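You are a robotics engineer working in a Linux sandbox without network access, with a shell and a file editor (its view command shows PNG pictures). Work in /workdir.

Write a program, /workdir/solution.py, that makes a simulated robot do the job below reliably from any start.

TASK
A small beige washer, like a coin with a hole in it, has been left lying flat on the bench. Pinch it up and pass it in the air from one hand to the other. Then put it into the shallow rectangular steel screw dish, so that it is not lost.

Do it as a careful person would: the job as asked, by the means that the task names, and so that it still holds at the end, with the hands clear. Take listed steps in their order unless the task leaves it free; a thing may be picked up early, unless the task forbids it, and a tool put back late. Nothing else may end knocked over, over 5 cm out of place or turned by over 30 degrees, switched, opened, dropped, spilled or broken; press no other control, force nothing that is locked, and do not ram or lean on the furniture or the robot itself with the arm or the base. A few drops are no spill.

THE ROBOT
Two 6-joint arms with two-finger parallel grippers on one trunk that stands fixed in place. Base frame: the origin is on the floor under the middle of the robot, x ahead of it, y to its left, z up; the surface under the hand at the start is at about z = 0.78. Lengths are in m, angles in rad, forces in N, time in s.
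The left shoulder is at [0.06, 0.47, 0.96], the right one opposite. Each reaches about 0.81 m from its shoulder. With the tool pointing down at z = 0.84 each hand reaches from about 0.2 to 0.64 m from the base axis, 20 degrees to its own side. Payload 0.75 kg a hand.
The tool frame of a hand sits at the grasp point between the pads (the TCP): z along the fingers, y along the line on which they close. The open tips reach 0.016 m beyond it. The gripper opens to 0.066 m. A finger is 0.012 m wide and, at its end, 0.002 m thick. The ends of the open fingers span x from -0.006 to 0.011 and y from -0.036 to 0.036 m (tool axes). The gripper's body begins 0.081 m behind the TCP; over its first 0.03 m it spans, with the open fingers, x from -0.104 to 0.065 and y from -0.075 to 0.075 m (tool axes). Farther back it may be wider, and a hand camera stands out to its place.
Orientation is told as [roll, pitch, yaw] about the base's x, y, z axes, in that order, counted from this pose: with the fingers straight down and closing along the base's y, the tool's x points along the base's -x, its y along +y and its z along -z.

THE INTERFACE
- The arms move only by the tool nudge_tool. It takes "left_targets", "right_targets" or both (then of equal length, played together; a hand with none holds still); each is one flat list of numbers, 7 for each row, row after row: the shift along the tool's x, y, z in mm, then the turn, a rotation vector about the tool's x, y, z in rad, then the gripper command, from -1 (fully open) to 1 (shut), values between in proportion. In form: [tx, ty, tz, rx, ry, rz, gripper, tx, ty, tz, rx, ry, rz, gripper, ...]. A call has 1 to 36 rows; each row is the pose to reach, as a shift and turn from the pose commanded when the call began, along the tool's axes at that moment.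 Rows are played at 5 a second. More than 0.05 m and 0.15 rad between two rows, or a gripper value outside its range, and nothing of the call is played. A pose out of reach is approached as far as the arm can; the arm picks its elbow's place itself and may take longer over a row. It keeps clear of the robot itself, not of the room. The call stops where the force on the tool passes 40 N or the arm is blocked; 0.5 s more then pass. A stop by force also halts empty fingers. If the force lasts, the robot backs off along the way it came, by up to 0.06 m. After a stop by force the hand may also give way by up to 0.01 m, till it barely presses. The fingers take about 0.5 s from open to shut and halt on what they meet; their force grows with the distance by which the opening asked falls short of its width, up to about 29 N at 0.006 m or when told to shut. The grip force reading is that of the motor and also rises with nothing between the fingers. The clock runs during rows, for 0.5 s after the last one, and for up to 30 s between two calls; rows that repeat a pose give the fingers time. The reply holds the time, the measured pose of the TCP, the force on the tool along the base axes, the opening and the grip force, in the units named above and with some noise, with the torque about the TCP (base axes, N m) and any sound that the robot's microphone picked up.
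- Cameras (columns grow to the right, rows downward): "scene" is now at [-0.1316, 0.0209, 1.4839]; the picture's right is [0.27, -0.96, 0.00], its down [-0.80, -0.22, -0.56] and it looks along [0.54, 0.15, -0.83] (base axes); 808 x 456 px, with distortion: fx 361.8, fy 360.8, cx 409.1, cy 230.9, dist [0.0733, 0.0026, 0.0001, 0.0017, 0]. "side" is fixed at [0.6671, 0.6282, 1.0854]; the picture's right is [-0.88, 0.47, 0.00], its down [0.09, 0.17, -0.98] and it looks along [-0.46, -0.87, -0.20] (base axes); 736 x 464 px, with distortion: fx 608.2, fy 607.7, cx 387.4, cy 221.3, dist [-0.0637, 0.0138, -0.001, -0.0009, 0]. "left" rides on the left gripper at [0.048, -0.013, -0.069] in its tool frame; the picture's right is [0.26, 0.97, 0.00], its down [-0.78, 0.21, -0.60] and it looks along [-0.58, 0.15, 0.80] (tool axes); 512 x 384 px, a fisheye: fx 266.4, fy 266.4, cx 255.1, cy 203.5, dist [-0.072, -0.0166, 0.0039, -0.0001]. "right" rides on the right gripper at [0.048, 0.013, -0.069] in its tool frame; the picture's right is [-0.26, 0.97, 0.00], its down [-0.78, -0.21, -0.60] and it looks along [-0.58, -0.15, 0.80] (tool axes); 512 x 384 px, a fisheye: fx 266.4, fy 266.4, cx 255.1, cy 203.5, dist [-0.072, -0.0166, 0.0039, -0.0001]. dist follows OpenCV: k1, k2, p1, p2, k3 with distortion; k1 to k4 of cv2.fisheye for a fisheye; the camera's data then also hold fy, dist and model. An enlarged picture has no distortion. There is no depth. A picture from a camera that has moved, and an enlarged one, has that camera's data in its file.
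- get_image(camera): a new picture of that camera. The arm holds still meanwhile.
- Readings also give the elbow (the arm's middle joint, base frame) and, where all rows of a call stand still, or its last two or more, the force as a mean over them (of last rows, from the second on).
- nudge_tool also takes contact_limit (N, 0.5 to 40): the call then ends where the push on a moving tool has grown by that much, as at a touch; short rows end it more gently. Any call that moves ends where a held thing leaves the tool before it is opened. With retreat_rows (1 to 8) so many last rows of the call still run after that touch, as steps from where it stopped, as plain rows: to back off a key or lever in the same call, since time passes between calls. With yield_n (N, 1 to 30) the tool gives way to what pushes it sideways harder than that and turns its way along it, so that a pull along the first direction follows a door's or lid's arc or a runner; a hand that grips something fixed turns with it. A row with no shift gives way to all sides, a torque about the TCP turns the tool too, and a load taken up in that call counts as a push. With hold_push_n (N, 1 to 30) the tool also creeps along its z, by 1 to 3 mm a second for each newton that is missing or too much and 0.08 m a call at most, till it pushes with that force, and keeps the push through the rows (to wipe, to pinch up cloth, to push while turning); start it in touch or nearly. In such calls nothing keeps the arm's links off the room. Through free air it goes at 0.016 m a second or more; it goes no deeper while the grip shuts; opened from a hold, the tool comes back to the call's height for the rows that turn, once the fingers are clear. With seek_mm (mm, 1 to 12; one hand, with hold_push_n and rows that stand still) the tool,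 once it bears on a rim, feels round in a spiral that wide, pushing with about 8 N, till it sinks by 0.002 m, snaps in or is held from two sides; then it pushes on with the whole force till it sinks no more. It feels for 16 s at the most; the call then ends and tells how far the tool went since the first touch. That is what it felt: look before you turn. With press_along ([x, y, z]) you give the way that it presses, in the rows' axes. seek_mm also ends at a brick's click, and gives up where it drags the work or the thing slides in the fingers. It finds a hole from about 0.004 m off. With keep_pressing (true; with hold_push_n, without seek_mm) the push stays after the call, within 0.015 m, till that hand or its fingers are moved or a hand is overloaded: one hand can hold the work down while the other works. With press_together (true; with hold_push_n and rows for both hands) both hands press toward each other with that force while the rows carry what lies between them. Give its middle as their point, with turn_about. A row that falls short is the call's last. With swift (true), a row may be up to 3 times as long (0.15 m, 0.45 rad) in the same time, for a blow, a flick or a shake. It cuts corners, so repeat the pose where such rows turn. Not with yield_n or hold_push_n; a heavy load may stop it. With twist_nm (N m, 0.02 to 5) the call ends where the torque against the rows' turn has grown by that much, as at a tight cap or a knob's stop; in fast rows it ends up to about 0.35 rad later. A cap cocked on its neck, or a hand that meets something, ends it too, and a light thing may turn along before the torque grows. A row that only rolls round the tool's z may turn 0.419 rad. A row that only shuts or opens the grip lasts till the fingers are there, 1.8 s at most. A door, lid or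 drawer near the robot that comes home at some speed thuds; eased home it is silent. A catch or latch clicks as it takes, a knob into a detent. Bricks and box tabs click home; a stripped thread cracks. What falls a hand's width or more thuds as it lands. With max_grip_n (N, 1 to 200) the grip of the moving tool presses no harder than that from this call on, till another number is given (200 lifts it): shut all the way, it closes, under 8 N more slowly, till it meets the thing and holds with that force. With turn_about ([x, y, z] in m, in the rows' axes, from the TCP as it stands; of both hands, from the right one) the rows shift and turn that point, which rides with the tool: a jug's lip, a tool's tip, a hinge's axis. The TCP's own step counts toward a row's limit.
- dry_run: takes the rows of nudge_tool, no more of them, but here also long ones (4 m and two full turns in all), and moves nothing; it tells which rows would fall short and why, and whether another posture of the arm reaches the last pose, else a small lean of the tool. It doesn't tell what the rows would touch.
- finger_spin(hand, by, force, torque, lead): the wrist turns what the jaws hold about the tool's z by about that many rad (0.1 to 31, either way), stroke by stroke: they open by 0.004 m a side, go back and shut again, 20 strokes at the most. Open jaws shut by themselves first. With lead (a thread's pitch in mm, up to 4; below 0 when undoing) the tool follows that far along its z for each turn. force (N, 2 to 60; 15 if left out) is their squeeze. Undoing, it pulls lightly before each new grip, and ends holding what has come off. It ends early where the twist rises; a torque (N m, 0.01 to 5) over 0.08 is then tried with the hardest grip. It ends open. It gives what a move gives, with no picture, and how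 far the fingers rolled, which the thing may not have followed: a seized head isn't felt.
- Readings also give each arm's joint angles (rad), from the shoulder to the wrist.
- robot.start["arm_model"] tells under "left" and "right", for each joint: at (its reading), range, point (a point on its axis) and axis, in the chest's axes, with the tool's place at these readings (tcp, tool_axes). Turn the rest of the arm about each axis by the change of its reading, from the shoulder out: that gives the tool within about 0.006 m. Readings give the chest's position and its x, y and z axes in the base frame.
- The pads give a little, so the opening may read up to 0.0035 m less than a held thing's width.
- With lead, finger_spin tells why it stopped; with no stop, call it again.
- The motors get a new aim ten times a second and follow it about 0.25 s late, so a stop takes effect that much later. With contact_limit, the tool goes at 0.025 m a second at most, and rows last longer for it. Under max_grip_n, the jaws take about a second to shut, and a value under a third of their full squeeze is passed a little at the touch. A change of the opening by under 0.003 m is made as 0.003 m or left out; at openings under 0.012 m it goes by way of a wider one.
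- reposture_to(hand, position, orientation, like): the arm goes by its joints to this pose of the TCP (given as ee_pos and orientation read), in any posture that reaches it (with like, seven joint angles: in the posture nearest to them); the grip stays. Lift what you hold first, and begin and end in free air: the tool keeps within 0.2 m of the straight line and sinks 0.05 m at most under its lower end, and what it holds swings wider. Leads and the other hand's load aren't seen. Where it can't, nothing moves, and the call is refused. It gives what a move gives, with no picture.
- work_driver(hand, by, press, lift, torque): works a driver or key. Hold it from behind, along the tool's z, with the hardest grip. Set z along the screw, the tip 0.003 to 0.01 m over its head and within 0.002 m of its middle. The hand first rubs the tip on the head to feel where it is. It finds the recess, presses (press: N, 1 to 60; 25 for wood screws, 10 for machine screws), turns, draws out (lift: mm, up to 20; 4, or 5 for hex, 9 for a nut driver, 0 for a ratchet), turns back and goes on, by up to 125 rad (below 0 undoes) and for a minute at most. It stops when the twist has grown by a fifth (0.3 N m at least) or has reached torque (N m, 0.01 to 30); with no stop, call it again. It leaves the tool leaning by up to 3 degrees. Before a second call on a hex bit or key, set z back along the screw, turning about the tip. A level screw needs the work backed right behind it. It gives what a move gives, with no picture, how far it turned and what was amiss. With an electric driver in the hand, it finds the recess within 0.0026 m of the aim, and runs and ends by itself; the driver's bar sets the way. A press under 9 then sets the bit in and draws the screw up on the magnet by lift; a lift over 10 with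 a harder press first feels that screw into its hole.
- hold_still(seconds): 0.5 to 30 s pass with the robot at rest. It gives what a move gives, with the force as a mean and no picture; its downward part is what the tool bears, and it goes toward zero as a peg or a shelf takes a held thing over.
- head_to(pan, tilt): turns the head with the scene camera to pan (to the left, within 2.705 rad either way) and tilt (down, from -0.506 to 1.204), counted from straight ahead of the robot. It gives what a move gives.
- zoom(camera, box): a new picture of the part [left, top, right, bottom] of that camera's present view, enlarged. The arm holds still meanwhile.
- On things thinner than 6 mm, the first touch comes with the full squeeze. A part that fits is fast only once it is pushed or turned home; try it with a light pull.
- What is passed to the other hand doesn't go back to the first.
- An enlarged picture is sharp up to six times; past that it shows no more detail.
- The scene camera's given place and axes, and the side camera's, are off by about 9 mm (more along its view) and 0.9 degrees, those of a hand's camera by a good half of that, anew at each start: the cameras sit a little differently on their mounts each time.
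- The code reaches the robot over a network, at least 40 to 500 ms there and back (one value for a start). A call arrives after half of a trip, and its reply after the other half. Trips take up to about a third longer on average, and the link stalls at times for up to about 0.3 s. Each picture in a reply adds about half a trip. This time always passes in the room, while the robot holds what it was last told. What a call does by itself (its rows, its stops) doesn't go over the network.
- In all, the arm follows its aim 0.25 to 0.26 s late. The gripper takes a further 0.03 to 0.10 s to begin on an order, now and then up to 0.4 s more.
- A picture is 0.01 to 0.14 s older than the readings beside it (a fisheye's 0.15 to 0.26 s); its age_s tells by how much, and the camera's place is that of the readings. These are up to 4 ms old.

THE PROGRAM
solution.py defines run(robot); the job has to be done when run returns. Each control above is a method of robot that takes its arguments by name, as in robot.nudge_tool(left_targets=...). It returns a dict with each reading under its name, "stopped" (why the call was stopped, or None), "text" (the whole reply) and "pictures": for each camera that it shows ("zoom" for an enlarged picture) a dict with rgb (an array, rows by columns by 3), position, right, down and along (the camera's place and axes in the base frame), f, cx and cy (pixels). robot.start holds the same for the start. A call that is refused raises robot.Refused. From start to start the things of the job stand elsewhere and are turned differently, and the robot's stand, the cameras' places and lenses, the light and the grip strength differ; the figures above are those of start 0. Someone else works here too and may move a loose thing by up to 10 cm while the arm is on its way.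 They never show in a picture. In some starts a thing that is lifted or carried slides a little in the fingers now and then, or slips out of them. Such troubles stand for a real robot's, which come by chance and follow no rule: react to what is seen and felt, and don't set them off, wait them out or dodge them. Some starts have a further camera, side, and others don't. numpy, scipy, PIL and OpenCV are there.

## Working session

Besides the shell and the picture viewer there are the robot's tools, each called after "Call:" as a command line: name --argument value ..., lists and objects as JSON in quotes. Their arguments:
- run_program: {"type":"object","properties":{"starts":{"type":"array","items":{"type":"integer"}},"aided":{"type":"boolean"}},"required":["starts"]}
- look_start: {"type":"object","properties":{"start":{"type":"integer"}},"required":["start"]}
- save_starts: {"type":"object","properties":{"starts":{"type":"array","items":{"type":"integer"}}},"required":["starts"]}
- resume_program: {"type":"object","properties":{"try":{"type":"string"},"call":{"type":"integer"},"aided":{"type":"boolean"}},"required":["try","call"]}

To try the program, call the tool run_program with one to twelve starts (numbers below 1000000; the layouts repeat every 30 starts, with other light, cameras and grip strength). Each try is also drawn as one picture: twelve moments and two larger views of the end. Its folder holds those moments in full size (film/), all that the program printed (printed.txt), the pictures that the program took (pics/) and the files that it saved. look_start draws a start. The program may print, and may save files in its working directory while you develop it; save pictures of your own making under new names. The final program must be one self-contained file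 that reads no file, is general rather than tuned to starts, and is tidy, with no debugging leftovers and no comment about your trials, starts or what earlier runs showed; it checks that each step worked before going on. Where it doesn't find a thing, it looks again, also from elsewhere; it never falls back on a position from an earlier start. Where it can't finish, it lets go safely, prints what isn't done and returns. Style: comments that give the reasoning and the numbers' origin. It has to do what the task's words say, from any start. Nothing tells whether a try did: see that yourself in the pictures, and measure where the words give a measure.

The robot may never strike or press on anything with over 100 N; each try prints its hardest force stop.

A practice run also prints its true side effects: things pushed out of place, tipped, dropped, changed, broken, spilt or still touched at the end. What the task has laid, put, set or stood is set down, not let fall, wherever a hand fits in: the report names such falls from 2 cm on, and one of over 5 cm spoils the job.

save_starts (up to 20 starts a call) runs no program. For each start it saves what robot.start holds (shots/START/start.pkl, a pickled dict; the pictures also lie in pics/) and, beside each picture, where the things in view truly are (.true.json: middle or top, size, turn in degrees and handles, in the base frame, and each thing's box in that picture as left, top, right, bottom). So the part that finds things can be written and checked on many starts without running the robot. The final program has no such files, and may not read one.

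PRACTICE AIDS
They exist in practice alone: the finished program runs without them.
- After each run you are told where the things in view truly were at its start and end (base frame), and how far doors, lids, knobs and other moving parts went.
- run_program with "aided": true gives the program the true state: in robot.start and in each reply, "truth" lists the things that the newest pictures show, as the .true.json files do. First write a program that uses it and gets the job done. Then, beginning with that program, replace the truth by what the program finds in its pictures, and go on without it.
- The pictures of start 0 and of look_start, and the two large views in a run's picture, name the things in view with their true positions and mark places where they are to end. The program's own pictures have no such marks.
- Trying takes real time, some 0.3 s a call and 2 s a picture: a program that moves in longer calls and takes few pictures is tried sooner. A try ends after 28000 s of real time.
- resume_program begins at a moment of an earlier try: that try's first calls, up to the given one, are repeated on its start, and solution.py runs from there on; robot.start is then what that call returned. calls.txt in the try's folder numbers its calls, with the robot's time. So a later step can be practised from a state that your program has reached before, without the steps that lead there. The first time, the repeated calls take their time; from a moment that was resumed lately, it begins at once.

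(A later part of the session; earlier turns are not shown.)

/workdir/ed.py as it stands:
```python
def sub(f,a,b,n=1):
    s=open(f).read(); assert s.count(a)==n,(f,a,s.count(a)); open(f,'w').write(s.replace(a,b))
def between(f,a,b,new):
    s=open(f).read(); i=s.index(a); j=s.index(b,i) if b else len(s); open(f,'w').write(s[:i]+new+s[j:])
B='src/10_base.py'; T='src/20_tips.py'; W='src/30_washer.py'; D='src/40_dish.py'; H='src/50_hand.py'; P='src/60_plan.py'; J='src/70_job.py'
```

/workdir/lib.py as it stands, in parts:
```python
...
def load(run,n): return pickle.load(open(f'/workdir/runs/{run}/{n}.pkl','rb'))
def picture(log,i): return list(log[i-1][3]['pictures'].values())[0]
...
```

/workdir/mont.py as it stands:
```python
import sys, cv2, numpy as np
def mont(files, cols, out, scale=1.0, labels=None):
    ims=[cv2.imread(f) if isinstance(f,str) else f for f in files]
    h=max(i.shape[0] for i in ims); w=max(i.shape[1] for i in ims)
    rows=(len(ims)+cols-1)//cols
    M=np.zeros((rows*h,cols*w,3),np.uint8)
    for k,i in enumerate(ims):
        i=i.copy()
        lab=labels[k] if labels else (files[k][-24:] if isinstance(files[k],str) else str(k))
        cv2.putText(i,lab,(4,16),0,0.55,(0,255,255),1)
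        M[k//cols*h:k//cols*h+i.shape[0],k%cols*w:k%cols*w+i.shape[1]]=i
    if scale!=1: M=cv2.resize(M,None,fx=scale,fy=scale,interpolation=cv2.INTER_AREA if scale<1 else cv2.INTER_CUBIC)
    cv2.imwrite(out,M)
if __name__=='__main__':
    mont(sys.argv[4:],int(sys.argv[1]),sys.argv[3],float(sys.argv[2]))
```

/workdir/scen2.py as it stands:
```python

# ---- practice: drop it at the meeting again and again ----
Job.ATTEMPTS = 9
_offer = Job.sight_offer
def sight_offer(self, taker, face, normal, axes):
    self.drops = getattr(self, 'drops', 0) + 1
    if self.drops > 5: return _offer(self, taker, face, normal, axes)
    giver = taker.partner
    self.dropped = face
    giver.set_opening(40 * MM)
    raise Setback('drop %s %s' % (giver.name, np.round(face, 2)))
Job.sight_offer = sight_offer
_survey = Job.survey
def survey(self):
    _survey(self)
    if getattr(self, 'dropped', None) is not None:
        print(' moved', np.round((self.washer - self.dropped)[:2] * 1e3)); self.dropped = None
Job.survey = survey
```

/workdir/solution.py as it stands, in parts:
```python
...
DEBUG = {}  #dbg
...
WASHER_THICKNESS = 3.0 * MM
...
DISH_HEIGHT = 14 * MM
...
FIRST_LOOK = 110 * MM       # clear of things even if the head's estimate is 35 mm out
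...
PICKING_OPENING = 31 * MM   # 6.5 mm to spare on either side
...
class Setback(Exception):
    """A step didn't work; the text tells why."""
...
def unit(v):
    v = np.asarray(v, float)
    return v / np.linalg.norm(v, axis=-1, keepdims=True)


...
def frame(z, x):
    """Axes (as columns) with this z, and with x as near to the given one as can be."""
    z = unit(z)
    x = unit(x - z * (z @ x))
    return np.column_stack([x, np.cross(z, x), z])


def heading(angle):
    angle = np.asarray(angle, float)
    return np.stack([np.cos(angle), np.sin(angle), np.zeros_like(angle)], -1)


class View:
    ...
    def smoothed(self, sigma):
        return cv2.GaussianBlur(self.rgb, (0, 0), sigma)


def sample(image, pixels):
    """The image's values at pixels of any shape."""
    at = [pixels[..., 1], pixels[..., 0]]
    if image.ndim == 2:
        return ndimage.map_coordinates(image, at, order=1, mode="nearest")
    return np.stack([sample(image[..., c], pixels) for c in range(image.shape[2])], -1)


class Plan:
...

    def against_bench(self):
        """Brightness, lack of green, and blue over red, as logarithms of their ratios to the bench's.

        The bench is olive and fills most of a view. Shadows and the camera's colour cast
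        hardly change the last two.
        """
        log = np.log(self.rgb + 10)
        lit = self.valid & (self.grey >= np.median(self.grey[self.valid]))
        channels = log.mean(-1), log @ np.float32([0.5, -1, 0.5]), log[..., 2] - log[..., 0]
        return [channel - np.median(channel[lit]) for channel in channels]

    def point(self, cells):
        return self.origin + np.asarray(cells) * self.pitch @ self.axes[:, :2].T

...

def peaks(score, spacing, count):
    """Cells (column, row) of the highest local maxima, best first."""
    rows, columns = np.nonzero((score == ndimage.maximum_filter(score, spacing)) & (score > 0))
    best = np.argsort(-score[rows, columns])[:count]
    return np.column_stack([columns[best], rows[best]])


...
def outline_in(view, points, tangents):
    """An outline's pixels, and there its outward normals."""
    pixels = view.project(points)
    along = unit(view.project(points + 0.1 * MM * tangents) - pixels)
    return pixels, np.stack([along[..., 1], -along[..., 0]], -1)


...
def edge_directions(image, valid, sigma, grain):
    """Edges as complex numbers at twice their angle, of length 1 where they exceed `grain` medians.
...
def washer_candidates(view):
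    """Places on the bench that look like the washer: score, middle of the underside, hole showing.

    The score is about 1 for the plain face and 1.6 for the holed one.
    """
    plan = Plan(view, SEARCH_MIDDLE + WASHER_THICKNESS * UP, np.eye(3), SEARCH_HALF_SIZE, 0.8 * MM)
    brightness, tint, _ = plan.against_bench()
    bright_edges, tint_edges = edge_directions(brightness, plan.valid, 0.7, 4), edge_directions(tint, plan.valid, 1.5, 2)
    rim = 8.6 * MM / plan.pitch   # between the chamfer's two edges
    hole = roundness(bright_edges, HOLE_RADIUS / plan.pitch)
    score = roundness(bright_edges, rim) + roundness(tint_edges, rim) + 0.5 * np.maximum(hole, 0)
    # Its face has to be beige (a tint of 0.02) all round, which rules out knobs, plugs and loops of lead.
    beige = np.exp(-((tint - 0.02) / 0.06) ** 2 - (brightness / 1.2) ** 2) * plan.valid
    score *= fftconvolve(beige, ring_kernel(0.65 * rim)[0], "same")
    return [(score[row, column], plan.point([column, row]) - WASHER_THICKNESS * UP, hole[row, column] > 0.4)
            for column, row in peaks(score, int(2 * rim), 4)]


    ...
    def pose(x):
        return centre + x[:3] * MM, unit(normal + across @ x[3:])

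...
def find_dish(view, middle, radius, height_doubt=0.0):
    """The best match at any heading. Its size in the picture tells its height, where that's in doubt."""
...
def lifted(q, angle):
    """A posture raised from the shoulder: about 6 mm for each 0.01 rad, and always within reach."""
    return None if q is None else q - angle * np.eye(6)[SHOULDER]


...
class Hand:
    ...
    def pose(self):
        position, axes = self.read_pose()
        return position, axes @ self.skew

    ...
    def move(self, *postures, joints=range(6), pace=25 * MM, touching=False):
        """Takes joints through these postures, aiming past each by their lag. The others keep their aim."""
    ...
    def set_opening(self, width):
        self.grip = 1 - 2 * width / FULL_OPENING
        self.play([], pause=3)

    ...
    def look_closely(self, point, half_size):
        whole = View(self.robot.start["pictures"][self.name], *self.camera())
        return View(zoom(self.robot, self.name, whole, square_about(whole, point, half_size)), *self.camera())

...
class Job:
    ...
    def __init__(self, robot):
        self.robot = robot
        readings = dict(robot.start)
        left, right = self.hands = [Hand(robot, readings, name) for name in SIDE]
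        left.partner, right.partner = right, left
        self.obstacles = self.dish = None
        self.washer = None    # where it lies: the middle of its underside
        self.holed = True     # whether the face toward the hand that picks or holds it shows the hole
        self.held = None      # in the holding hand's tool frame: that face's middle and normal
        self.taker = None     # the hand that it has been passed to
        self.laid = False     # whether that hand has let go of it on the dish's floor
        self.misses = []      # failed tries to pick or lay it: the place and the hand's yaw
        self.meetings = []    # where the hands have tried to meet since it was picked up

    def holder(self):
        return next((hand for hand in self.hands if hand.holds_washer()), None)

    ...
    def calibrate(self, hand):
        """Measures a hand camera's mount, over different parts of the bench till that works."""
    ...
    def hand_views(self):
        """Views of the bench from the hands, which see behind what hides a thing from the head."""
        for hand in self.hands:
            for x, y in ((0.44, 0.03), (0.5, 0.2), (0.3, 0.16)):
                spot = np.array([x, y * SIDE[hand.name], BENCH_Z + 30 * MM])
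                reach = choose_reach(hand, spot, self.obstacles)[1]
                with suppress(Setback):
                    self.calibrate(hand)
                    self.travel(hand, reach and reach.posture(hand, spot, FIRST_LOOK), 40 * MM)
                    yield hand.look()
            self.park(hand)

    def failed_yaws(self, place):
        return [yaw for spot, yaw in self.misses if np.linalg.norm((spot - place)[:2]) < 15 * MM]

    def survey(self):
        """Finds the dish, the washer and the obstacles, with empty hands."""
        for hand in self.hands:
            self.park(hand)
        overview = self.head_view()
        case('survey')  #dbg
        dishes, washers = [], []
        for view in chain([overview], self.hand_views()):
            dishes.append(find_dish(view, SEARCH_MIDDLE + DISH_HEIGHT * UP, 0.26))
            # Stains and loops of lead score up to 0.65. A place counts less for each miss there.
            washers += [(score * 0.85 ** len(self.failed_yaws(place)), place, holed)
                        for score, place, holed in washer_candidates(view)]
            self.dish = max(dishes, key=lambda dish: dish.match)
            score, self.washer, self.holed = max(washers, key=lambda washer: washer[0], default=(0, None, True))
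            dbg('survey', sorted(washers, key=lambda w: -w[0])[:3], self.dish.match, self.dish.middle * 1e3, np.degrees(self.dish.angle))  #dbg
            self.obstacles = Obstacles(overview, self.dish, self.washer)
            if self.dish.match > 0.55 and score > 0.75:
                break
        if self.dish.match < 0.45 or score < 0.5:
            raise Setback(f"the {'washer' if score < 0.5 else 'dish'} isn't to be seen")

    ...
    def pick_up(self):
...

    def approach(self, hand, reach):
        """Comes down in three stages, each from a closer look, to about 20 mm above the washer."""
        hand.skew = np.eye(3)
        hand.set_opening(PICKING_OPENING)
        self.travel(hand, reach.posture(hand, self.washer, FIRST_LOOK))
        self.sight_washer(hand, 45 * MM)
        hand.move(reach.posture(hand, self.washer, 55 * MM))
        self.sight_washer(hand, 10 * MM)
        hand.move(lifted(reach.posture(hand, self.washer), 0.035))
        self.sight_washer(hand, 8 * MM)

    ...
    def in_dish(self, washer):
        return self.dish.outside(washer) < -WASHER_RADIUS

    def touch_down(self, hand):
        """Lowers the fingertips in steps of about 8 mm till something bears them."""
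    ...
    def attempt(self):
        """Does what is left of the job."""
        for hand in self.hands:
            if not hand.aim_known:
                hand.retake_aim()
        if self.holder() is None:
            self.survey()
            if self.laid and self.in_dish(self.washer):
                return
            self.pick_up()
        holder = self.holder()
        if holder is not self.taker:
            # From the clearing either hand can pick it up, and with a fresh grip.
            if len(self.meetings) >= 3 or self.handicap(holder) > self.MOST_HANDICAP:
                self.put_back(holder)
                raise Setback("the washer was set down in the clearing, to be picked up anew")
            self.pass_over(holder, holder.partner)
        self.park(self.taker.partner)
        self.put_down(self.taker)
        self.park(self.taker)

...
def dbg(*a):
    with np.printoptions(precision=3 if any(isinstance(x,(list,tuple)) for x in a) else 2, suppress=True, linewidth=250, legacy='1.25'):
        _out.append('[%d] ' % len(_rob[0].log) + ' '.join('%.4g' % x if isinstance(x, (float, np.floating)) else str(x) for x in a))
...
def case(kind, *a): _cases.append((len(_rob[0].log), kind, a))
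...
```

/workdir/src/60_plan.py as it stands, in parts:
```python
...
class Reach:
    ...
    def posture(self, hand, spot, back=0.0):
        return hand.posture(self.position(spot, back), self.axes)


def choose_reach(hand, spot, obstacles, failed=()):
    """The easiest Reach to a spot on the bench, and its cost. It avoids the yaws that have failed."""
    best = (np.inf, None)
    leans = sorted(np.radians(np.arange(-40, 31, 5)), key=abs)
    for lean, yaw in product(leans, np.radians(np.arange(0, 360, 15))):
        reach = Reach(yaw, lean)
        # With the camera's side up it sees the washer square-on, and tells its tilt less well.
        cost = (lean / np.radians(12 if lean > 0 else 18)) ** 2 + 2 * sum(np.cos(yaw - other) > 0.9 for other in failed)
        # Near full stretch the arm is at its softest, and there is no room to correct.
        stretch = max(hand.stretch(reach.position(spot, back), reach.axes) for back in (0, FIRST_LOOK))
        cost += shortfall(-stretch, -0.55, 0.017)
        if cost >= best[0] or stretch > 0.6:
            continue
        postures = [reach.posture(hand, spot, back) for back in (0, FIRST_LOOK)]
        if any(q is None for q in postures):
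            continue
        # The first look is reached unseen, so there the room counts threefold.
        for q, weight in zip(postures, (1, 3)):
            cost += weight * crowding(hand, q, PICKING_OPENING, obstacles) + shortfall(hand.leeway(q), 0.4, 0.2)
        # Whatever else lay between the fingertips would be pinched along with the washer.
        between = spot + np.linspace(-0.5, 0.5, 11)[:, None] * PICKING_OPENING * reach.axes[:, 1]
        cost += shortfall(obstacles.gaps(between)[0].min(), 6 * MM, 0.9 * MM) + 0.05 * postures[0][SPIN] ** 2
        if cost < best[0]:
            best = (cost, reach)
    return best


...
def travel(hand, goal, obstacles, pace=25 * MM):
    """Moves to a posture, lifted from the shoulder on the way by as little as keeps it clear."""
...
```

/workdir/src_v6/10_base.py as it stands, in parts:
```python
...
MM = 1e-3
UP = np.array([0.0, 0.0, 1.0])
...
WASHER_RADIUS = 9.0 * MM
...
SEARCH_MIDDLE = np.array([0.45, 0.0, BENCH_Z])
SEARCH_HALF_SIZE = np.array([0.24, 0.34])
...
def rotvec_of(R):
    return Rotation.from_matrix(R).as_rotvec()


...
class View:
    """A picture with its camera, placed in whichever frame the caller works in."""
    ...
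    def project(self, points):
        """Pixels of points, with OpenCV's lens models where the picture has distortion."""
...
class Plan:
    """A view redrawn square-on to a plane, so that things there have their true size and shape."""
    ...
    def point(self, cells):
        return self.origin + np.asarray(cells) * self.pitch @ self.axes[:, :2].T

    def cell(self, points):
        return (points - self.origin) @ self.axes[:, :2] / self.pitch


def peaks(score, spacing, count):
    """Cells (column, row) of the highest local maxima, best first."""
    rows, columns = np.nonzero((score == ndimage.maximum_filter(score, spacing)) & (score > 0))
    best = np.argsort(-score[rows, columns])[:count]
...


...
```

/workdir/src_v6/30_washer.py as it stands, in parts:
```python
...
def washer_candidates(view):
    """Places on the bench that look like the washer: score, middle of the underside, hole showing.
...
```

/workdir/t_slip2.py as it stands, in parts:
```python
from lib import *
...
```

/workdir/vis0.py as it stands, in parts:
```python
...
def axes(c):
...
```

```bash
cd /workdir; ./brief.sh 023_start8 | cut -c1-900; python3 t_slip2.py | tail -4; cat > t_edge0.py <<'E'
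from lib import *
TR={'022_start0':(0.45,0.099),'022_start12':(0.349,0.129),'022_start8':(0.409,0.059),'023_start0':(0.409,-0.032),'023_start12':(0.381,0.007),'023_start8':(0.413,0.073)}
if __name__=='__main__':
  ims=[];lab=[]
  for run,xy in TR.items():
    L=load(run,'log'); C=load(run,'cases'); n=[c[0] for c in C if c[1]=='survey'][-1]
    pics=[(i+1,list(o['pictures'].values())[0]) for i,(nm,_,k,o) in enumerate(L) if i+1>=n and o.get('pictures')][:8]
    for i,p in pics+pics[-1:]*(8-len(pics)):
        v=View(p); c=np.r_[xy,0.789]; u=v.project(c); k=int(45*MM*v.focal[0]/np.linalg.norm(c-v.position))
        im=cv2.getRectSubPix(np.ascontiguousarray(v.picture['rgb'][...,::-1]),(2*k,2*k),tuple(map(float,np.clip(u,-500,1500))))
        ims.append(cv2.resize(im,(190,190),interpolation=cv2.INTER_CUBIC)); lab.append('%s %d'%(run[2:3]+run[-3:],i))
  mont(ims,8,'v/a.png',1,lab)
E
python3 t_edge0.py
```

```text
== runs/023_start8
5:S1.56/0.53 0.94 28:L[-1.2 0.2 0.2] -25 36:STOP stopped in row 15 (right hand): the held thing left the tool; the 36:SETBACK the right arm didn't finish its move (stopped in row 15 (right 37:retake left True [ 1.2 23.6 -0.4 -0.6 -0.0 -0. ] 38:retake right True [-0.4 48.2 6.1 -0.8 -1.1 0. ] 42:S1.58/0.55 0.94 47:SETBACK the washer is no longer where it was 52:S1.61/0.56 0.94 63:L[-1.1 -0.2 0.6] -10 75:SETBACK drop right [0.3 0.0 1.0] 79:S1.63/0.55 0.94 90:L[-1.4 0.4 0.3] -20 99:STOP stopped in row 21 (right hand): the held thing left the tool; the 99:SETBACK the right arm didn't finish its move (stopped in row 21 (right 100:retake left True [-0.2 22.4 -0.1 -0.1 0.3 0. ] 101:retake right True [-0.1 47.4 -0.2 -4.7 5.1 6. ] 106:S0.58/0.56 0.94 108:S0.60/0.60 0.94 110:S0.60/0.60 0.94 112:S0.60/0.60 0.94 115:S0.60/0.60 0.94 117:S0.60/0.60 0.94 121:SETBACK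 the washer is no longer where it was 
022_start8 right call 36 at [0.4  0.02 0.95] tilt 16 z [ 0.16  0.23 -0.96] | [42] survey [(1.179, array([0.403, 0.065, 0.78 ]), False), (0.573, array([0
022_start8 right call 65 at [ 0.4 -0.   1. ] tilt 43 z [-0.22  0.65 -0.73] | [72] survey [(1.698, array([0.42 , 0.023, 0.78 ]), True), (0.566, array([0.
023_start8 right call 36 at [0.39 0.05 0.99] tilt 30 z [ 0.17  0.48 -0.86] | [42] survey [(1.580, array([0.412, 0.094, 0.78 ]), True), (0.547, array([0.
023_start8 right call 99 at [0.39 0.05 1.09] tilt 56 z [ 0.22  0.8  -0.57] | [106] survey [(0.576, array([0.419, 0.091, 0.78 ]), True), (0.556, array([0
```

View /workdir/v/a.png

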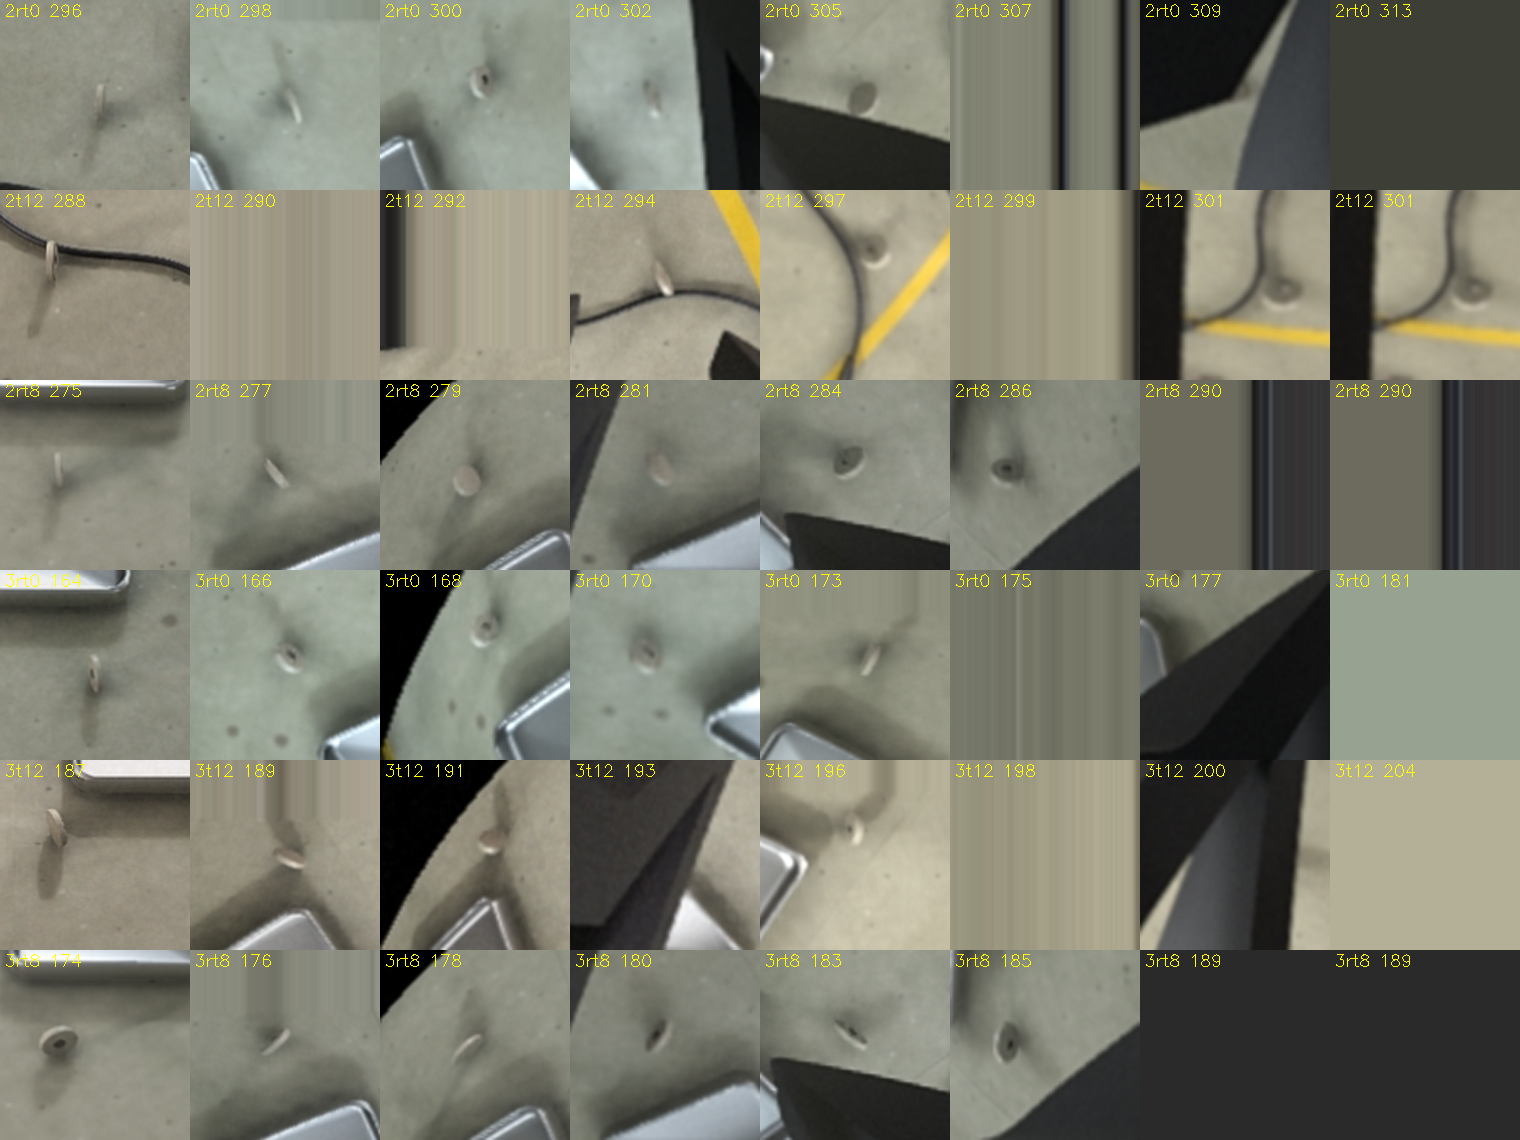

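```bash
cd /workdir; cat > t_edge1.py <<'E'
from lib import *
from t_edge0 import TR
ims=[];lab=[]
for run,xy in TR.items():
    L=load(run,'log'); C=load(run,'cases'); ns=[c[0] for c in C if c[1]=='survey']
    a,b=View(picture(L,ns[0])),View(picture(L,ns[-1])); print(run,(a.position-b.position)*1e3,rotvec_of(a.axes.T@b.axes)*1e3,a.centre-b.centre,a.focal-b.focal)
    P=[Plan(v,SEARCH_MIDDLE+WASHER_RADIUS*UP,np.eye(3),SEARCH_HALF_SIZE,1*MM) for v in(a,b)]
    d=np.log(P[1].rgb+10)-np.log(P[0].rgb+10)
    d=cv2.GaussianBlur(d,(0,0),1)-cv2.GaussianBlur(d,(0,0),3)
    e=np.sqrt(cv2.GaussianBlur((d**2).sum(-1)*P[1].valid,(0,0),4))
    print([(np.round(P[1].point(c)[:2],3),round(float(e[c[1],c[0]]/np.median(e)),1)) for c in peaks(e,25,4)],xy)
    ims.append(np.ascontiguousarray(np.uint8(np.clip(128+d*900,0,255)).transpose(1,0,2)[::-1,::-1])); lab.append(run)
mont(ims,3,'v/a.png',0.75,lab)
E
python3 t_edge1.py
```

```text
022_start0 [0. 0. 0.] [0. 0. 0.] [0. 0.] [0. 0.]
[(array([0.35, 0.01]), 28.2), (array([ 0.5 , -0.32]), 8.0), (array([ 0.42, -0.22]), 7.9), (array([ 0.64, -0.27]), 7.9)] (0.45, 0.099)
022_start12 [0. 0. 0.] [0. 0. 0.] [0. 0.] [0. 0.]
[(array([ 0.32, -0.18]), 37.0), (array([0.37, 0.15]), 30.3), (array([ 0.62, -0.3 ]), 8.7), (array([ 0.39, -0.27]), 8.6)] (0.349, 0.129)
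022_start8 [0. 0. 0.] [0. 0. 0.] [0. 0.] [0. 0.]
[(array([0.4 , 0.08]), 52.0), (array([ 0.43, -0.25]), 19.9), (array([ 0.52, -0.3 ]), 11.5), (array([ 0.43, -0.16]), 11.1)] (0.409, 0.059)
023_start0 [0. 0. 0.] [0. 0. 0.] [0. 0.] [0. 0.]
[(array([0.35, 0.01]), 25.3), (array([ 0.65, -0.3 ]), 8.0), (array([ 0.63, -0.27]), 7.8), (array([ 0.41, -0.22]), 7.7)] (0.409, -0.032)
023_start12 [0. 0. 0.] [0. 0. 0.] [0. 0.] [0. 0.]
[(array([ 0.32, -0.18]), 34.8), (array([0.39, 0.03]), 9.1), (array([ 0.62, -0.33]), 8.8), (array([ 0.62, -0.31]), 8.6)] (0.381, 0.007)
023_start8 [0. 0. 0.] [0. 0. 0.] [0. 0.] [0. 0.]
[(array([ 0.43, -0.26]), 60.3), (array([0.4 , 0.08]), 54.1), (array([0.41, 0.09]), 33.1), (array([ 0.43, -0.18]), 25.6)] (0.413, 0.073)
```

View /workdir/v/a.png

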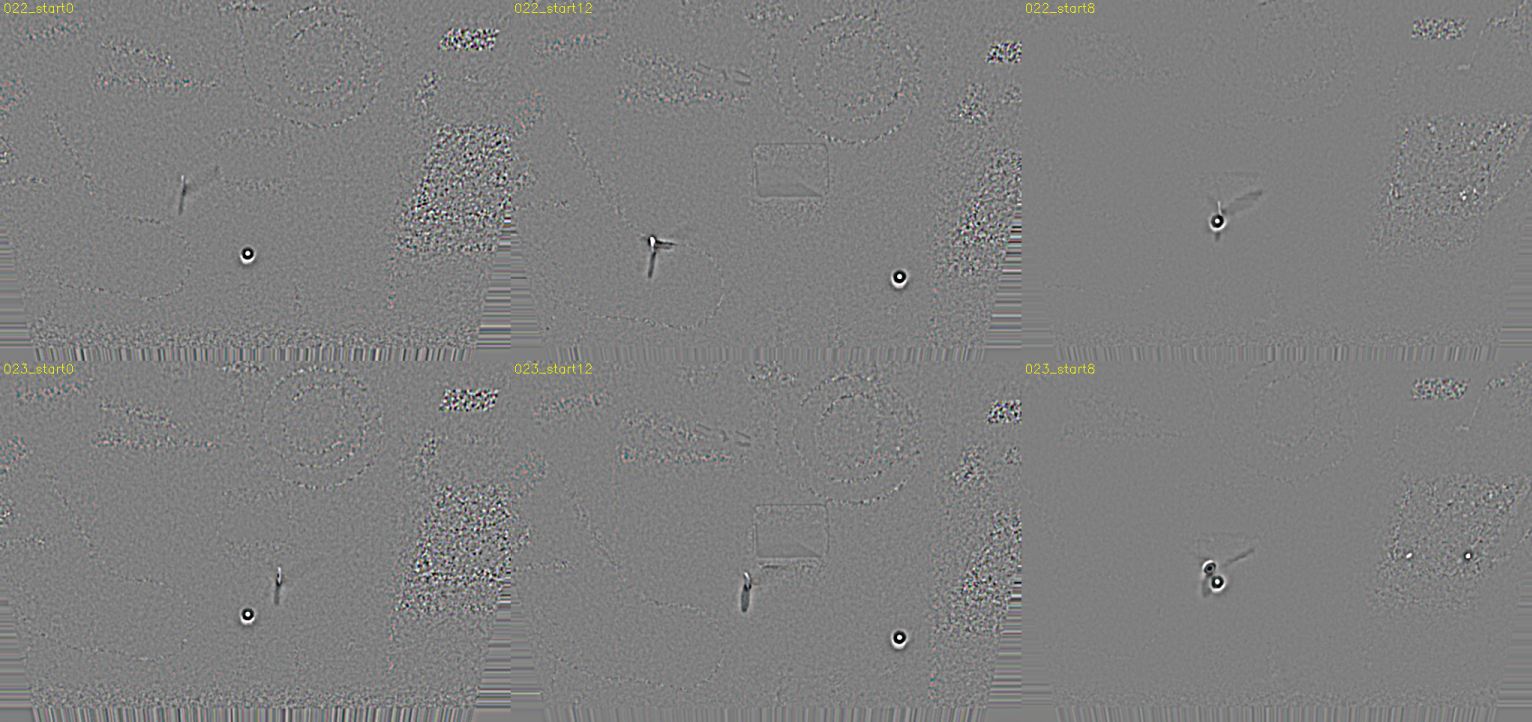

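```bash
cd /workdir; cat >> src/30_washer.py <<'E'


def newcomer(before, washer_before, now):
    """The place where a head view differs most from an earlier one, and by how many times its grain.

    That shows the washer in any attitude. A standing one gives 8 and more, with its shadow.
    """
    old, new = (Plan(view, SEARCH_MIDDLE + WASHER_RADIUS * UP, np.eye(3), SEARCH_HALF_SIZE, MM) for view in (before, now))
    gone = cv2.circle(np.zeros(old.grey.shape, np.uint8), np.int32(old.cell(washer_before)), 17, 1, -1)
    change = new.grey - cv2.inpaint(old.grey, gone, 3, cv2.INPAINT_NS)
    # The arms' shadows shift a little too, but are soft.
    change = cv2.GaussianBlur(change, (0, 0), 1) - cv2.GaussianBlur(change, (0, 0), 3)
    energy = cv2.GaussianBlur(change ** 2 * new.valid, (0, 0), 4)
    row, column = np.unravel_index(energy.argmax(), energy.shape)
    return new.point([column, row]) - WASHER_RADIUS * UP, np.sqrt(energy.max() / np.median(energy))
E
cat > t_edge2.py <<'E'
from lib import *
from t_edge0 import TR
for run,xy in TR.items():
    L=load(run,'log'); C=load(run,'cases'); ns=[c[0] for c in C if c[1]=='survey']
    a=View(picture(L,ns[0])); w=max(washer_candidates(a),key=lambda w:w[0])[1]
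    out=[]
    for n in ns[1:][-7:]:
        p,s=newcomer(a,w,View(picture(L,n))); out.append('%s %.0f'%(np.round((p[:2]-xy)*1e3).astype(int),s))
    print(run,*out,sep=' | ')
for run in ('021_start10','011_start8'):
    L=load(run,'log'); C=load(run,'cases'); ns=[c[0] for c in C if c[1]=='survey']
    a=View(picture(L,ns[0])); w=max(washer_candidates(a),key=lambda w:w[0])[1]
    print(run,w,*['%s %.0f'%newcomer(a,w,View(picture(L,n))) for n in ns[1:][-5:]],sep=' | ')
E
python3 t_edge2.py
```

```text
022_start0 | [-15  -4] 6 | [-14  -4] 6 | [-14  -4] 6 | [-15  -4] 6 | [-15  -4] 6 | [-14  -4] 6 | [-14  -4] 6
022_start12 | [21 23] 28 | [21 23] 29 | [21 23] 28 | [21 23] 29 | [21 23] 29 | [21 23] 28 | [21 23] 29
022_start8 | [  37 -302] 54 | [-7 16] 17 | [  37 -302] 54 | [  19 -308] 18 | [-6 15] 17 | [  37 -302] 55 | [  20 -308] 17
023_start0 | [-15   1] 8 | [-15   1] 8 | [-15   1] 8 | [-16   1] 8 | [-16   1] 8 | [-16   1] 8 | [-16   1] 8
023_start12 | [24 19] 11 | [24 19] 11 | [24 19] 11 | [24 19] 11 | [24 19] 11 | [24 19] 11 | [24 19] 11
023_start8 | [-71 -54] 63 | [-14 -20] 66 | [  17 -328] 47 | [  17 -328] 47 | [  17 -328] 49 | [  17 -328] 49 | [  17 -328] 49
021_start10 | [0.48 0.06 0.78] | [0.46 0.06 0.78] 14 | [0.46 0.06 0.78] 14 | [0.46 0.06 0.78] 14 | [0.46 0.06 0.78] 14 | [0.46 0.06 0.78] 14
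011_start8 | [0.4  0.08 0.78] | [ 0.41 -0.1   0.78] 31 | [ 0.41 -0.1   0.78] 31 | [ 0.41 -0.1   0.78] 31 | [ 0.41 -0.1   0.78] 31 | [ 0.41 -0.1   0.78] 31
```

```bash
cd /workdir; python3 - <<'E'
from ed import *
between(W,'def newcomer(',None,'''def newcomers(before, now):
    """Places where a head view shows detail that an earlier one doesn't: strength in grains, and place.

    That finds the washer in any attitude. A standing one gives 5 and more, with its shadow.
    """
    plans = [Plan(view, SEARCH_MIDDLE + WASHER_RADIUS * UP, np.eye(3), SEARCH_HALF_SIZE, MM) for view in (before, now)]
    # The arms' shadows shift a little too, but are soft.
    old, new = (cv2.GaussianBlur(plan.grey, (0, 0), 1) - cv2.GaussianBlur(plan.grey, (0, 0), 3) for plan in plans)
    plan = plans[1]
    lit = cv2.medianBlur(np.uint8(plan.grey), 31) > 0.5 * np.median(plan.grey)   # glints on the fan come and go
    gain = np.minimum(np.abs(new - old), np.abs(new)) ** 2 * (np.abs(new) > np.abs(old)) * (plan.valid & lit)
    gain = cv2.GaussianBlur(gain, (0, 0), 4)
    return [(np.sqrt(gain[row, column] / np.median(gain)), plan.point([column, row]) - WASHER_RADIUS * UP)
            for column, row in peaks(gain, 60, 3)]
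''')
E
cat > t_edge2.py <<'E'
from lib import *
from t_edge0 import TR
for run,xy in list(TR.items())+[('021_start10',(0,0)),('011_start8',(0,0))]:
    L=load(run,'log'); C=load(run,'cases'); ns=[c[0] for c in C if c[1]=='survey']
    a=View(picture(L,ns[0]))
    out=[]
    for n in ns[1:][-3:]:
        out.append(' '.join('%s %.1f'%(np.round((p[:2]-xy)*1e3).astype(int),s) for s,p in newcomers(a,View(picture(L,n)))))
    print(run,*out,sep=' | ')
E
python3 t_edge2.py
```

```text
022_start0 | [-15  -4] 9.0 [164  15] 2.5 [150 -83] 2.4 | [-15  -4] 9.1 [164  15] 3.6 [ 240 -185] 2.7 | [-15  -4] 9.0 [164  16] 3.3 [ 240 -186] 2.4
022_start12 | [20 23] 31.5 [ 224 -172] 3.1 [144 202] 3.1 | [20 23] 30.6 [ 301 -189] 3.4 [ 216 -148] 3.4 | [20 23] 31.2 [143 201] 3.4 [ 217 -148] 3.3
022_start8 | [ 8 18] 22.0 [ 23 -35] 8.2 [281 -41] 2.7 | [ 8 18] 21.8 [ 23 -35] 7.7 [-148  -38] 2.7 | [ 8 18] 21.6 [ 23 -35] 8.1 [281 -40] 3.3
023_start0 | [-16   1] 11.8 [38 54] 2.1 [256 249] 2.1 | [-16   1] 11.5 [ 210 -308] 2.3 [237 -21] 2.3 | [2 0] 11.7 [257 250] 2.5 [204  20] 2.3
023_start12 | [24 19] 15.9 [104 319] 3.5 [198 -22] 3.4 | [24 19] 15.8 [ 162 -159] 3.3 [106 320] 3.1 | [24 19] 15.5 [200 -21] 3.3 [112 324] 3.3
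023_start8 | [ 5 19] 57.0 [198  84] 3.6 [277 -65] 2.9 | [ 5 19] 58.0 [198  84] 2.6 [ 192 -323] 2.5 | [ 5 19] 56.8 [197  84] 2.9 [ 192 -323] 2.8
021_start10 | [484  60] 5.1 [ 679 -269] 4.0 [632 -75] 2.9 | [484  62] 4.8 [ 678 -268] 3.9 [631 -75] 3.3 | [484  61] 5.3 [ 678 -266] 3.0 [631 -75] 2.8
011_start8 | [ 410 -104] 47.6 [383  92] 3.7 [262  21] 3.3 | [ 410 -104] 48.3 [383  92] 3.1 [262  21] 2.9 | [ 410 -104] 48.2 [383  92] 3.6 [262  22] 3.0
```

```bash
cd /workdir; cp src/60_plan.py plan_slope.py; cp src_v6/60_plan.py src/60_plan.py; python3 - <<'E'
from ed import *
# against_bench for any picture
between(B,'    def against_bench(self):','    def point(self, cells):','')
sub(B,'''def peaks(score''','''def against_bench(rgb, valid=True):
    """Brightness, lack of green, and blue over red, as logarithms of their ratios to the bench's.

    The bench is olive and fills most of a view. Shadows and the camera's colour cast
    hardly change the last two.
    """
    log = np.log(rgb + 10)
    channels = log.mean(-1), log @ np.float32([0.5, -1, 0.5]), log[..., 2] - log[..., 0]
    lit = valid & (channels[0] >= np.median(channels[0][valid]))
    return [channel - np.median(channel[lit]) for channel in channels]


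def peaks(score''')
sub(W,'plan.against_bench()','against_bench(plan.rgb, plan.valid)')
sub(D,'plan.against_bench()','against_bench(plan.rgb, plan.valid)')
sub(W,'A standing one gives 5 and more, with its shadow.','One on its rim gives 9 and more, all else under 6.')
open(W,'a').write('''

def find_standing(view, middle, doubt):
    """Middle and axis of the washer, if it stands on its rim within about `doubt` of there; else None."""
    distance = np.linalg.norm(middle - view.position)
    millimetre = MM * view.focal[0] / distance   # in pixels
    brightness, _, blue = against_bench(view.smoothed(0.25 * millimetre))
    edges = edge_directions(brightness, True, 0.1 * millimetre, 4)
    # The top of its rim is light, unlike a lead or a shadow, and neither steel nor yellow tape.
    beige = np.clip(4 * brightness + 1.5, 0, 1) * np.exp(-(blue / 0.12) ** 2)
    around = np.linspace(0, 2 * np.pi, 24, endpoint=False)[:, None]

    def scores(middles, angle, field):
        along, axis = heading(angle + np.pi / 2), heading(angle)
        spokes = np.cos(around) * along + np.sin(around) * UP
        rim = middles[:, None] + WASHER_RADIUS * spokes
        faces = np.stack([rim + side * WASHER_THICKNESS / 2 * axis for side in (-1, 1)])
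        pixels, normals = outline_in(view, faces, np.cross(axis, spokes))
        fit = (sample(field, pixels) * (normals @ [1, -1j]) ** 2).real.mean((0, 2))
        return fit * sample(beige, view.project(rim[:, 3:10])).mean(1)

    angle, sight = 0.0, unit(middle - view.position)
    # Each stage: span and step of the place, of the heading and along the line of sight.
    for place, turned, depth in (((doubt, 2 * MM), (1.5, 0.25), (0, 1)), ((2 * MM, 0.5 * MM), (0.2, 0.05), (0.12 * distance, 0.02 * distance))):
        across, angles, depths = (np.arange(-span, span + step / 2, step) for span, step in (place, turned, depth))
        middles = middle + np.array([[x, y, 0] + along * sight for x, y, along in product(across, across, depths)])
        field = ndimage.gaussian_filter(edges, 0.4 * place[1] / MM * millimetre)
        table = np.array([scores(middles, angle + each, field) for each in angles])
        row, column = np.unravel_index(table.argmax(), table.shape)
        angle, middle = angle + angles[row], middles[column]
        sight = unit(middle - view.position)
        dbg('   standing', table.max(), middle * 1e3, np.degrees(angle))  #dbg
    DEBUG['standing'] = middle, angle, table.max()  #dbg
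    return (middle, heading(angle)) if table.max() > 0.15 else None
''')
sub(P,'''def choose_reach(hand, spot, obstacles, failed=()):''','''def choose_reach(hand, spot, obstacles, failed=(), yaws=np.radians(np.arange(0, 360, 15))):''')
sub(P,"product(leans, np.radians(np.arange(0, 360, 15)))","product(leans, yaws)")
sub(J,'''        self.obstacles = self.dish = None
''','''        self.obstacles = self.dish = self.first_overview = None
''')
sub(J,'''        self.holed = True     # whether the face toward the hand that picks or holds it shows the hole
''','''        self.holed = True     # whether the face toward its hand shows the hole; None if it isn't flat
''')
between(J,'''        case('survey')  #dbg''','''            self.dish = max(dishes''','''        case('survey')  #dbg
        self.first_overview = self.first_overview or overview
        # Stains and loops of lead score up to 0.65 and a lying washer over 0.8. If something
        # new is there that doesn't look like one, the washer has fallen and stands on its rim.
        washers = [(0.78, place, None) for strength, place in newcomers(self.first_overview, overview) if strength > 6]
        dishes = []
        for view in chain([overview], self.hand_views()):
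            dishes.append(find_dish(view, SEARCH_MIDDLE + DISH_HEIGHT * UP, 0.26))
            washers += washer_candidates(view)
''')
sub(J,'''            score, self.washer, self.holed = max(washers, key=lambda washer: washer[0], default=(0, None, True))
''','''            # A place counts less for each miss there.
            scores = [score * 0.85 ** len(self.failed_yaws(place)) for score, place, _ in washers]
            score, (_, self.washer, self.holed) = max(scores), washers[np.argmax(scores)]
''')
sub(J,'''            self.calibrate(hand)
            self.approach(hand, reach)
''','''            self.calibrate(hand)
            hand.skew = np.eye(3)
            if self.holed is None:
                self.tip_over(hand, reach)
                return
            self.approach(hand, reach)
''')
sub(J,'''        hand.skew = np.eye(3)
        hand.set_opening(PICKING_OPENING)
        self.travel(hand, reach.posture(hand, self.washer, FIRST_LOOK))
''','''        hand.set_opening(PICKING_OPENING)
        self.travel(hand, reach.posture(hand, self.washer, FIRST_LOOK))
''')
sub(J,'''    def approach(self, hand, reach):''','''    def tip_over(self, hand, reach):
        """Pushes a standing washer flat with the back of an opening finger, which meets its top first."""
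        def sight(doubt):
            middle = self.washer + WASHER_RADIUS * UP
            view = hand.look_closely(middle, WASHER_RADIUS + 6 * MM + doubt)
            case('standing', view.position, view.axes, middle, doubt)  #dbg
            found = find_standing(view, middle, doubt)
            if found is None:
                raise Setback("the washer isn't seen standing on its rim")
            self.washer = found[0] - WASHER_RADIUS * UP
            return found[1]

        seen_at = self.washer
        hand.set_opening(3 * MM)
        self.travel(hand, reach.posture(hand, self.washer, FIRST_LOOK))
        axis = sight(45 * MM)
        # The fingers close along its axis, and come down on the freer side with 7 mm to spare.
        yaws = np.arctan2(axis[1], axis[0]) + np.radians([65, 90, 115, 245, 270, 295])
        _, reach, aside = min(((*choose_reach(hand, seen_at + aside, self.obstacles, yaws=yaws), aside)
                               for aside in (19 * MM * axis, -19 * MM * axis)), key=lambda choice: choice[0])
        self.travel(hand, reach and reach.posture(hand, self.washer + aside, 70 * MM))
        sight(20 * MM)
        hand.move(lifted(reach.posture(hand, self.washer + aside), 0.06))
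        sight(10 * MM)
        hand.move(lifted(reach.posture(hand, self.washer + aside), 0.04))
        self.touch_down(hand)
        dbg('beside', (hand.pose()[0] + hand.pose()[1] @ reach.foot - self.washer) @ frame(UP, aside) * 1e3)  #dbg
        for width in (16, 28, 40):
            hand.set_opening(width * MM)

    def approach(self, hand, reach):''')
sub(J,'''        if self.holder() is None:
            self.survey()
            if self.laid and self.in_dish(self.washer):
                return
            self.pick_up()
''','''        if self.holder() is None:
            self.survey()
            if self.laid and self.in_dish(self.washer):
                return
            self.pick_up()
''')
sub(J,'''                self.tip_over(hand, reach)
                return
''','''                self.tip_over(hand, reach)
                raise Setback("the washer stood on its rim, and has been pushed over")
''')
sub('scen2.py','self.drops > 5','self.drops > 2')
E
./build.sh; cat scen2.py >> solution.py
```

```text
1533 solution.py
```

Call:
run_program --starts '[0,12]'

```text
start 0: the program ran to its end; ended at 340 s after 156 calls; force stops 1, the hardest at 47 N; side effects: floor washer was dropped, not set down; picture: runs/024_start0/film.png
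truly, at the start (base frame, m): washer middle [0.36, 0.011, 0.781], turned 112.0 degrees; screw dish top [0.49, 0.0, 0.783], turned -90.0 degrees; fan rotor middle [0.397, -0.26, 0.885], turned to -0.0 degrees (shut 0.0, open 360.0); scorched fuse middle [0.321, -0.13, 0.783], turned -60.0 degrees; battery middle [0.3, -0.062, 0.787], turned 5.0 degrees; fume fan switch middle [0.359, -0.215, 0.802], turned to -12.0 degrees (shut -12.0, open 12.0); fume fan middle [0.4, -0.26, 0.867], turned -90.0 degrees; battery middle [0.3, 0.012, 0.787], turned -10.0 degrees; black test lead middle [0.349, 0.189, 0.789]; screw dish middle [0.49, 0.0, 0.787], turned -90.0 degrees; red test lead middle [0.317, 0.319, 0.793]; bench power supply switch middle [0.564, -0.224, 0.814], turned to -12.0 degrees (shut -12.0, open 12.0); black meter plug middle [0.338, 0.358, 0.812], turned -84.0 degrees; red meter plug middle [0.351, 0.359, 0.812], turned -84.0 degrees; fume fan plug middle [0.44, -0.403, 0.88], turned 180.0 degrees; voltage dial middle [0.556, -0.278, 0.813], turned to 0.0 degrees (shut 0.0, open 270.0)
truly, at the end (base frame, m): washer middle [0.393, 0.1, 0.784], turned 135.0 degrees; screw dish top [0.49, 0.0, 0.783], turned -90.0 degrees; fan rotor middle [0.397, -0.26, 0.885], turned to -0.0 degrees (shut 0.0, open 360.0); fume fan plug middle [0.44, -0.403, 0.88], turned 180.0 degrees; fume fan middle [0.4, -0.26, 0.867], turned -90.0 degrees; black meter plug middle [0.338, 0.358, 0.812], turned -84.0 degrees; red meter plug middle [0.351, 0.359, 0.812], turned -84.0 degrees; red test lead middle [0.317, 0.319, 0.793]; fume fan switch middle [0.359, -0.215, 0.802], turned to -12.0 degrees (shut -12.0, open 12.0); multimeter dial middle [0.381, 0.388, 0.81],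 turned to 0.0 degrees (shut 0.0, open 324.0); red test probe middle [0.391, 0.435, 0.81], turned -91.0 degrees; black test lead middle [0.349, 0.189, 0.789]; multimeter middle [0.386, 0.389, 0.794], turned -84.0 degrees; fume fan cord middle [0.429, -0.37, 0.802]; plastic chip middle [0.317, 0.436, 0.781], turned -90.0 degrees; scorched fuse middle [0.321, -0.13, 0.783], turned -60.0 degrees
truly, parts that move: fan rotor turns from 0 (shut) to 360 (open) degrees: -0 at the start, -0 to -0 on the way, -0 at the end; fume fan switch turns from -12 (shut) to 12 (open) degrees: -12 at the start, -12 to -12 on the way, -12 at the end; bench power supply switch turns from -12 (shut) to 12 (open) degrees: -12 at the start, -12 to -12 on the way, -12 at the end; voltage dial turns from 0 (shut) to 270 (open) degrees: 0 at the start, 0 to 0 on the way, 0 at the end; multimeter dial turns from 0 (shut) to 324 (open) degrees: 0 at the start, 0 to 0 on the way, 0 at the end; lighter lever slides from 0 (shut) to 3 (open) mm: -0 at the start, -0 to -0 on the way, -0 at the end; temperature dial turns from 0 (shut) to 270 (open) degrees: 0 at the start, 0 to 0 on the way, 0 at the end; soldering station switch turns from -12 (shut) to 12 (open) degrees: -12 at the start, -12 to -12 on the way, -12 at the end
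Setback: drop left [0.38 0.08 1.06].
 moved [16.  3.]
Setback: the left arm didn't finish its move (stopped in row 3 (left hand): the force on the tool passed its limit at 47 N (the readings are from after the stop); the commanded pose is now the measured one).
Setback: the washer doesn't lie flat.
Setback: the washer doesn't lie flat.
Setback: the washer doesn't lie flat.
Setback: the washer doesn't lie flat.
Setback: the washer doesn't lie flat.
Setback: the washer is no longer where it was.
Setback: no hand can get at the washer.
Not done: the washer wasn't passed from hand to hand.

start 12: the program ran to its end; ended at 476 s after 225 calls; force stops 0; side effects: floor washer was dropped, not set down; picture: runs/024_start12/film.png
truly, at the start (base frame, m): washer middle [0.31, -0.192, 0.781], turned 170.0 degrees; screw dish top [0.44, -0.05, 0.783], turned -90.0 degrees; fume fan plug middle [0.39, -0.453, 0.88], turned 180.0 degrees; fan rotor middle [0.347, -0.31, 0.885], turned to -0.0 degrees (shut 0.0, open 360.0); black test lead middle [0.299, 0.139, 0.789]; fume fan middle [0.35, -0.31, 0.867], turned -90.0 degrees; battery middle [0.25, -0.038, 0.787], turned -10.0 degrees; screw dish middle [0.44, -0.05, 0.787], turned -90.0 degrees; fume fan cord middle [0.379, -0.42, 0.802]; voltage dial middle [0.506, -0.328, 0.813], turned to 0.0 degrees (shut 0.0, open 270.0); bench power supply plug middle [0.62, -0.453, 0.88], turned 180.0 degrees; black test probe middle [0.461, 0.21, 0.785], turned -148.0 degrees; battery middle [0.25, -0.112, 0.787], turned 5.0 degrees; bench power supply middle [0.572, -0.31, 0.835], turned -90.0 degrees; bench power supply switch middle [0.514, -0.274, 0.814], turned to -12.0 degrees (shut -12.0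, open 12.0); pliers middle [0.557, 0.085, 0.788], turned -98.0 degrees
truly, at the end (base frame, m): washer middle [0.349, 0.13, 0.789], turned 1.0 degrees; screw dish top [0.44, -0.05, 0.783], turned -90.0 degrees; fan rotor middle [0.347, -0.31, 0.885], turned to -0.0 degrees (shut 0.0, open 360.0); fume fan middle [0.35, -0.31, 0.867], turned -90.0 degrees; black meter plug middle [0.288, 0.308, 0.812], turned -84.0 degrees; red meter plug middle [0.301, 0.309, 0.812], turned -84.0 degrees; fume fan plug middle [0.39, -0.453, 0.88], turned 180.0 degrees; fume fan switch middle [0.309, -0.265, 0.802], turned to -12.0 degrees (shut -12.0, open 12.0); multimeter dial middle [0.331, 0.338, 0.81], turned to -0.0 degrees (shut 0.0, open 324.0); red test lead middle [0.267, 0.269, 0.793]; red test probe middle [0.341, 0.385, 0.81], turned -91.0 degrees; multimeter middle [0.336, 0.339, 0.794], turned -84.0 degrees; plastic chip middle [0.267, 0.386, 0.781], turned -90.0 degrees; scorched fuse middle [0.271, -0.18, 0.783], turned -60.0 degrees; fume fan cord middle [0.379, -0.42, 0.802]; black test lead middle [0.307, 0.147, 0.789]
truly, parts that move: fan rotor turns from 0 (shut) to 360 (open) degrees: -0 at the start, -0 to -0 on the way, -0 at the end; voltage dial turns from 0 (shut) to 270 (open) degrees: 0 at the start, 0 to 0 on the way, 0 at the end; bench power supply switch turns from -12 (shut) to 12 (open) degrees: -12 at the start, -12 to -12 on the way, -12 at the end; multimeter dial turns from 0 (shut) to 324 (open) degrees: 0 at the start, 0 to 0 on the way, -0 at the end; fume fan switch turns from -12 (shut) to 12 (open) degrees: -12 at the start, -12 to -12 on the way, -12 at the end; lighter lever slides from 0 (shut) to 3 (open) mm: -0 at the start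, -0 to -0 on the way, -0 at the end; soldering station switch turns from -12 (shut) to 12 (open) degrees: -12 at the start, -12 to -12 on the way, -12 at the end; temperature dial turns from 0 (shut) to 270 (open) degrees: 0 at the start, 0 to 0 on the way, 0 at the end
Setback: drop right [0.36 0.12 1.06].
 moved [ 7. 29.]
Setback: the washer stood on its rim, and has been pushed over.
Setback: the washer is no longer where it was.
Setback: the washer is no longer where it was.
Setback: the washer stood on its rim, and has been pushed over.
Setback: the washer stood on its rim, and has been pushed over.
Setback: the washer stood on its rim, and has been pushed over.
Setback: the washer stood on its rim, and has been pushed over.
Setback: the washer is no longer where it was.
Not done: the washer wasn't passed from hand to hand.
```

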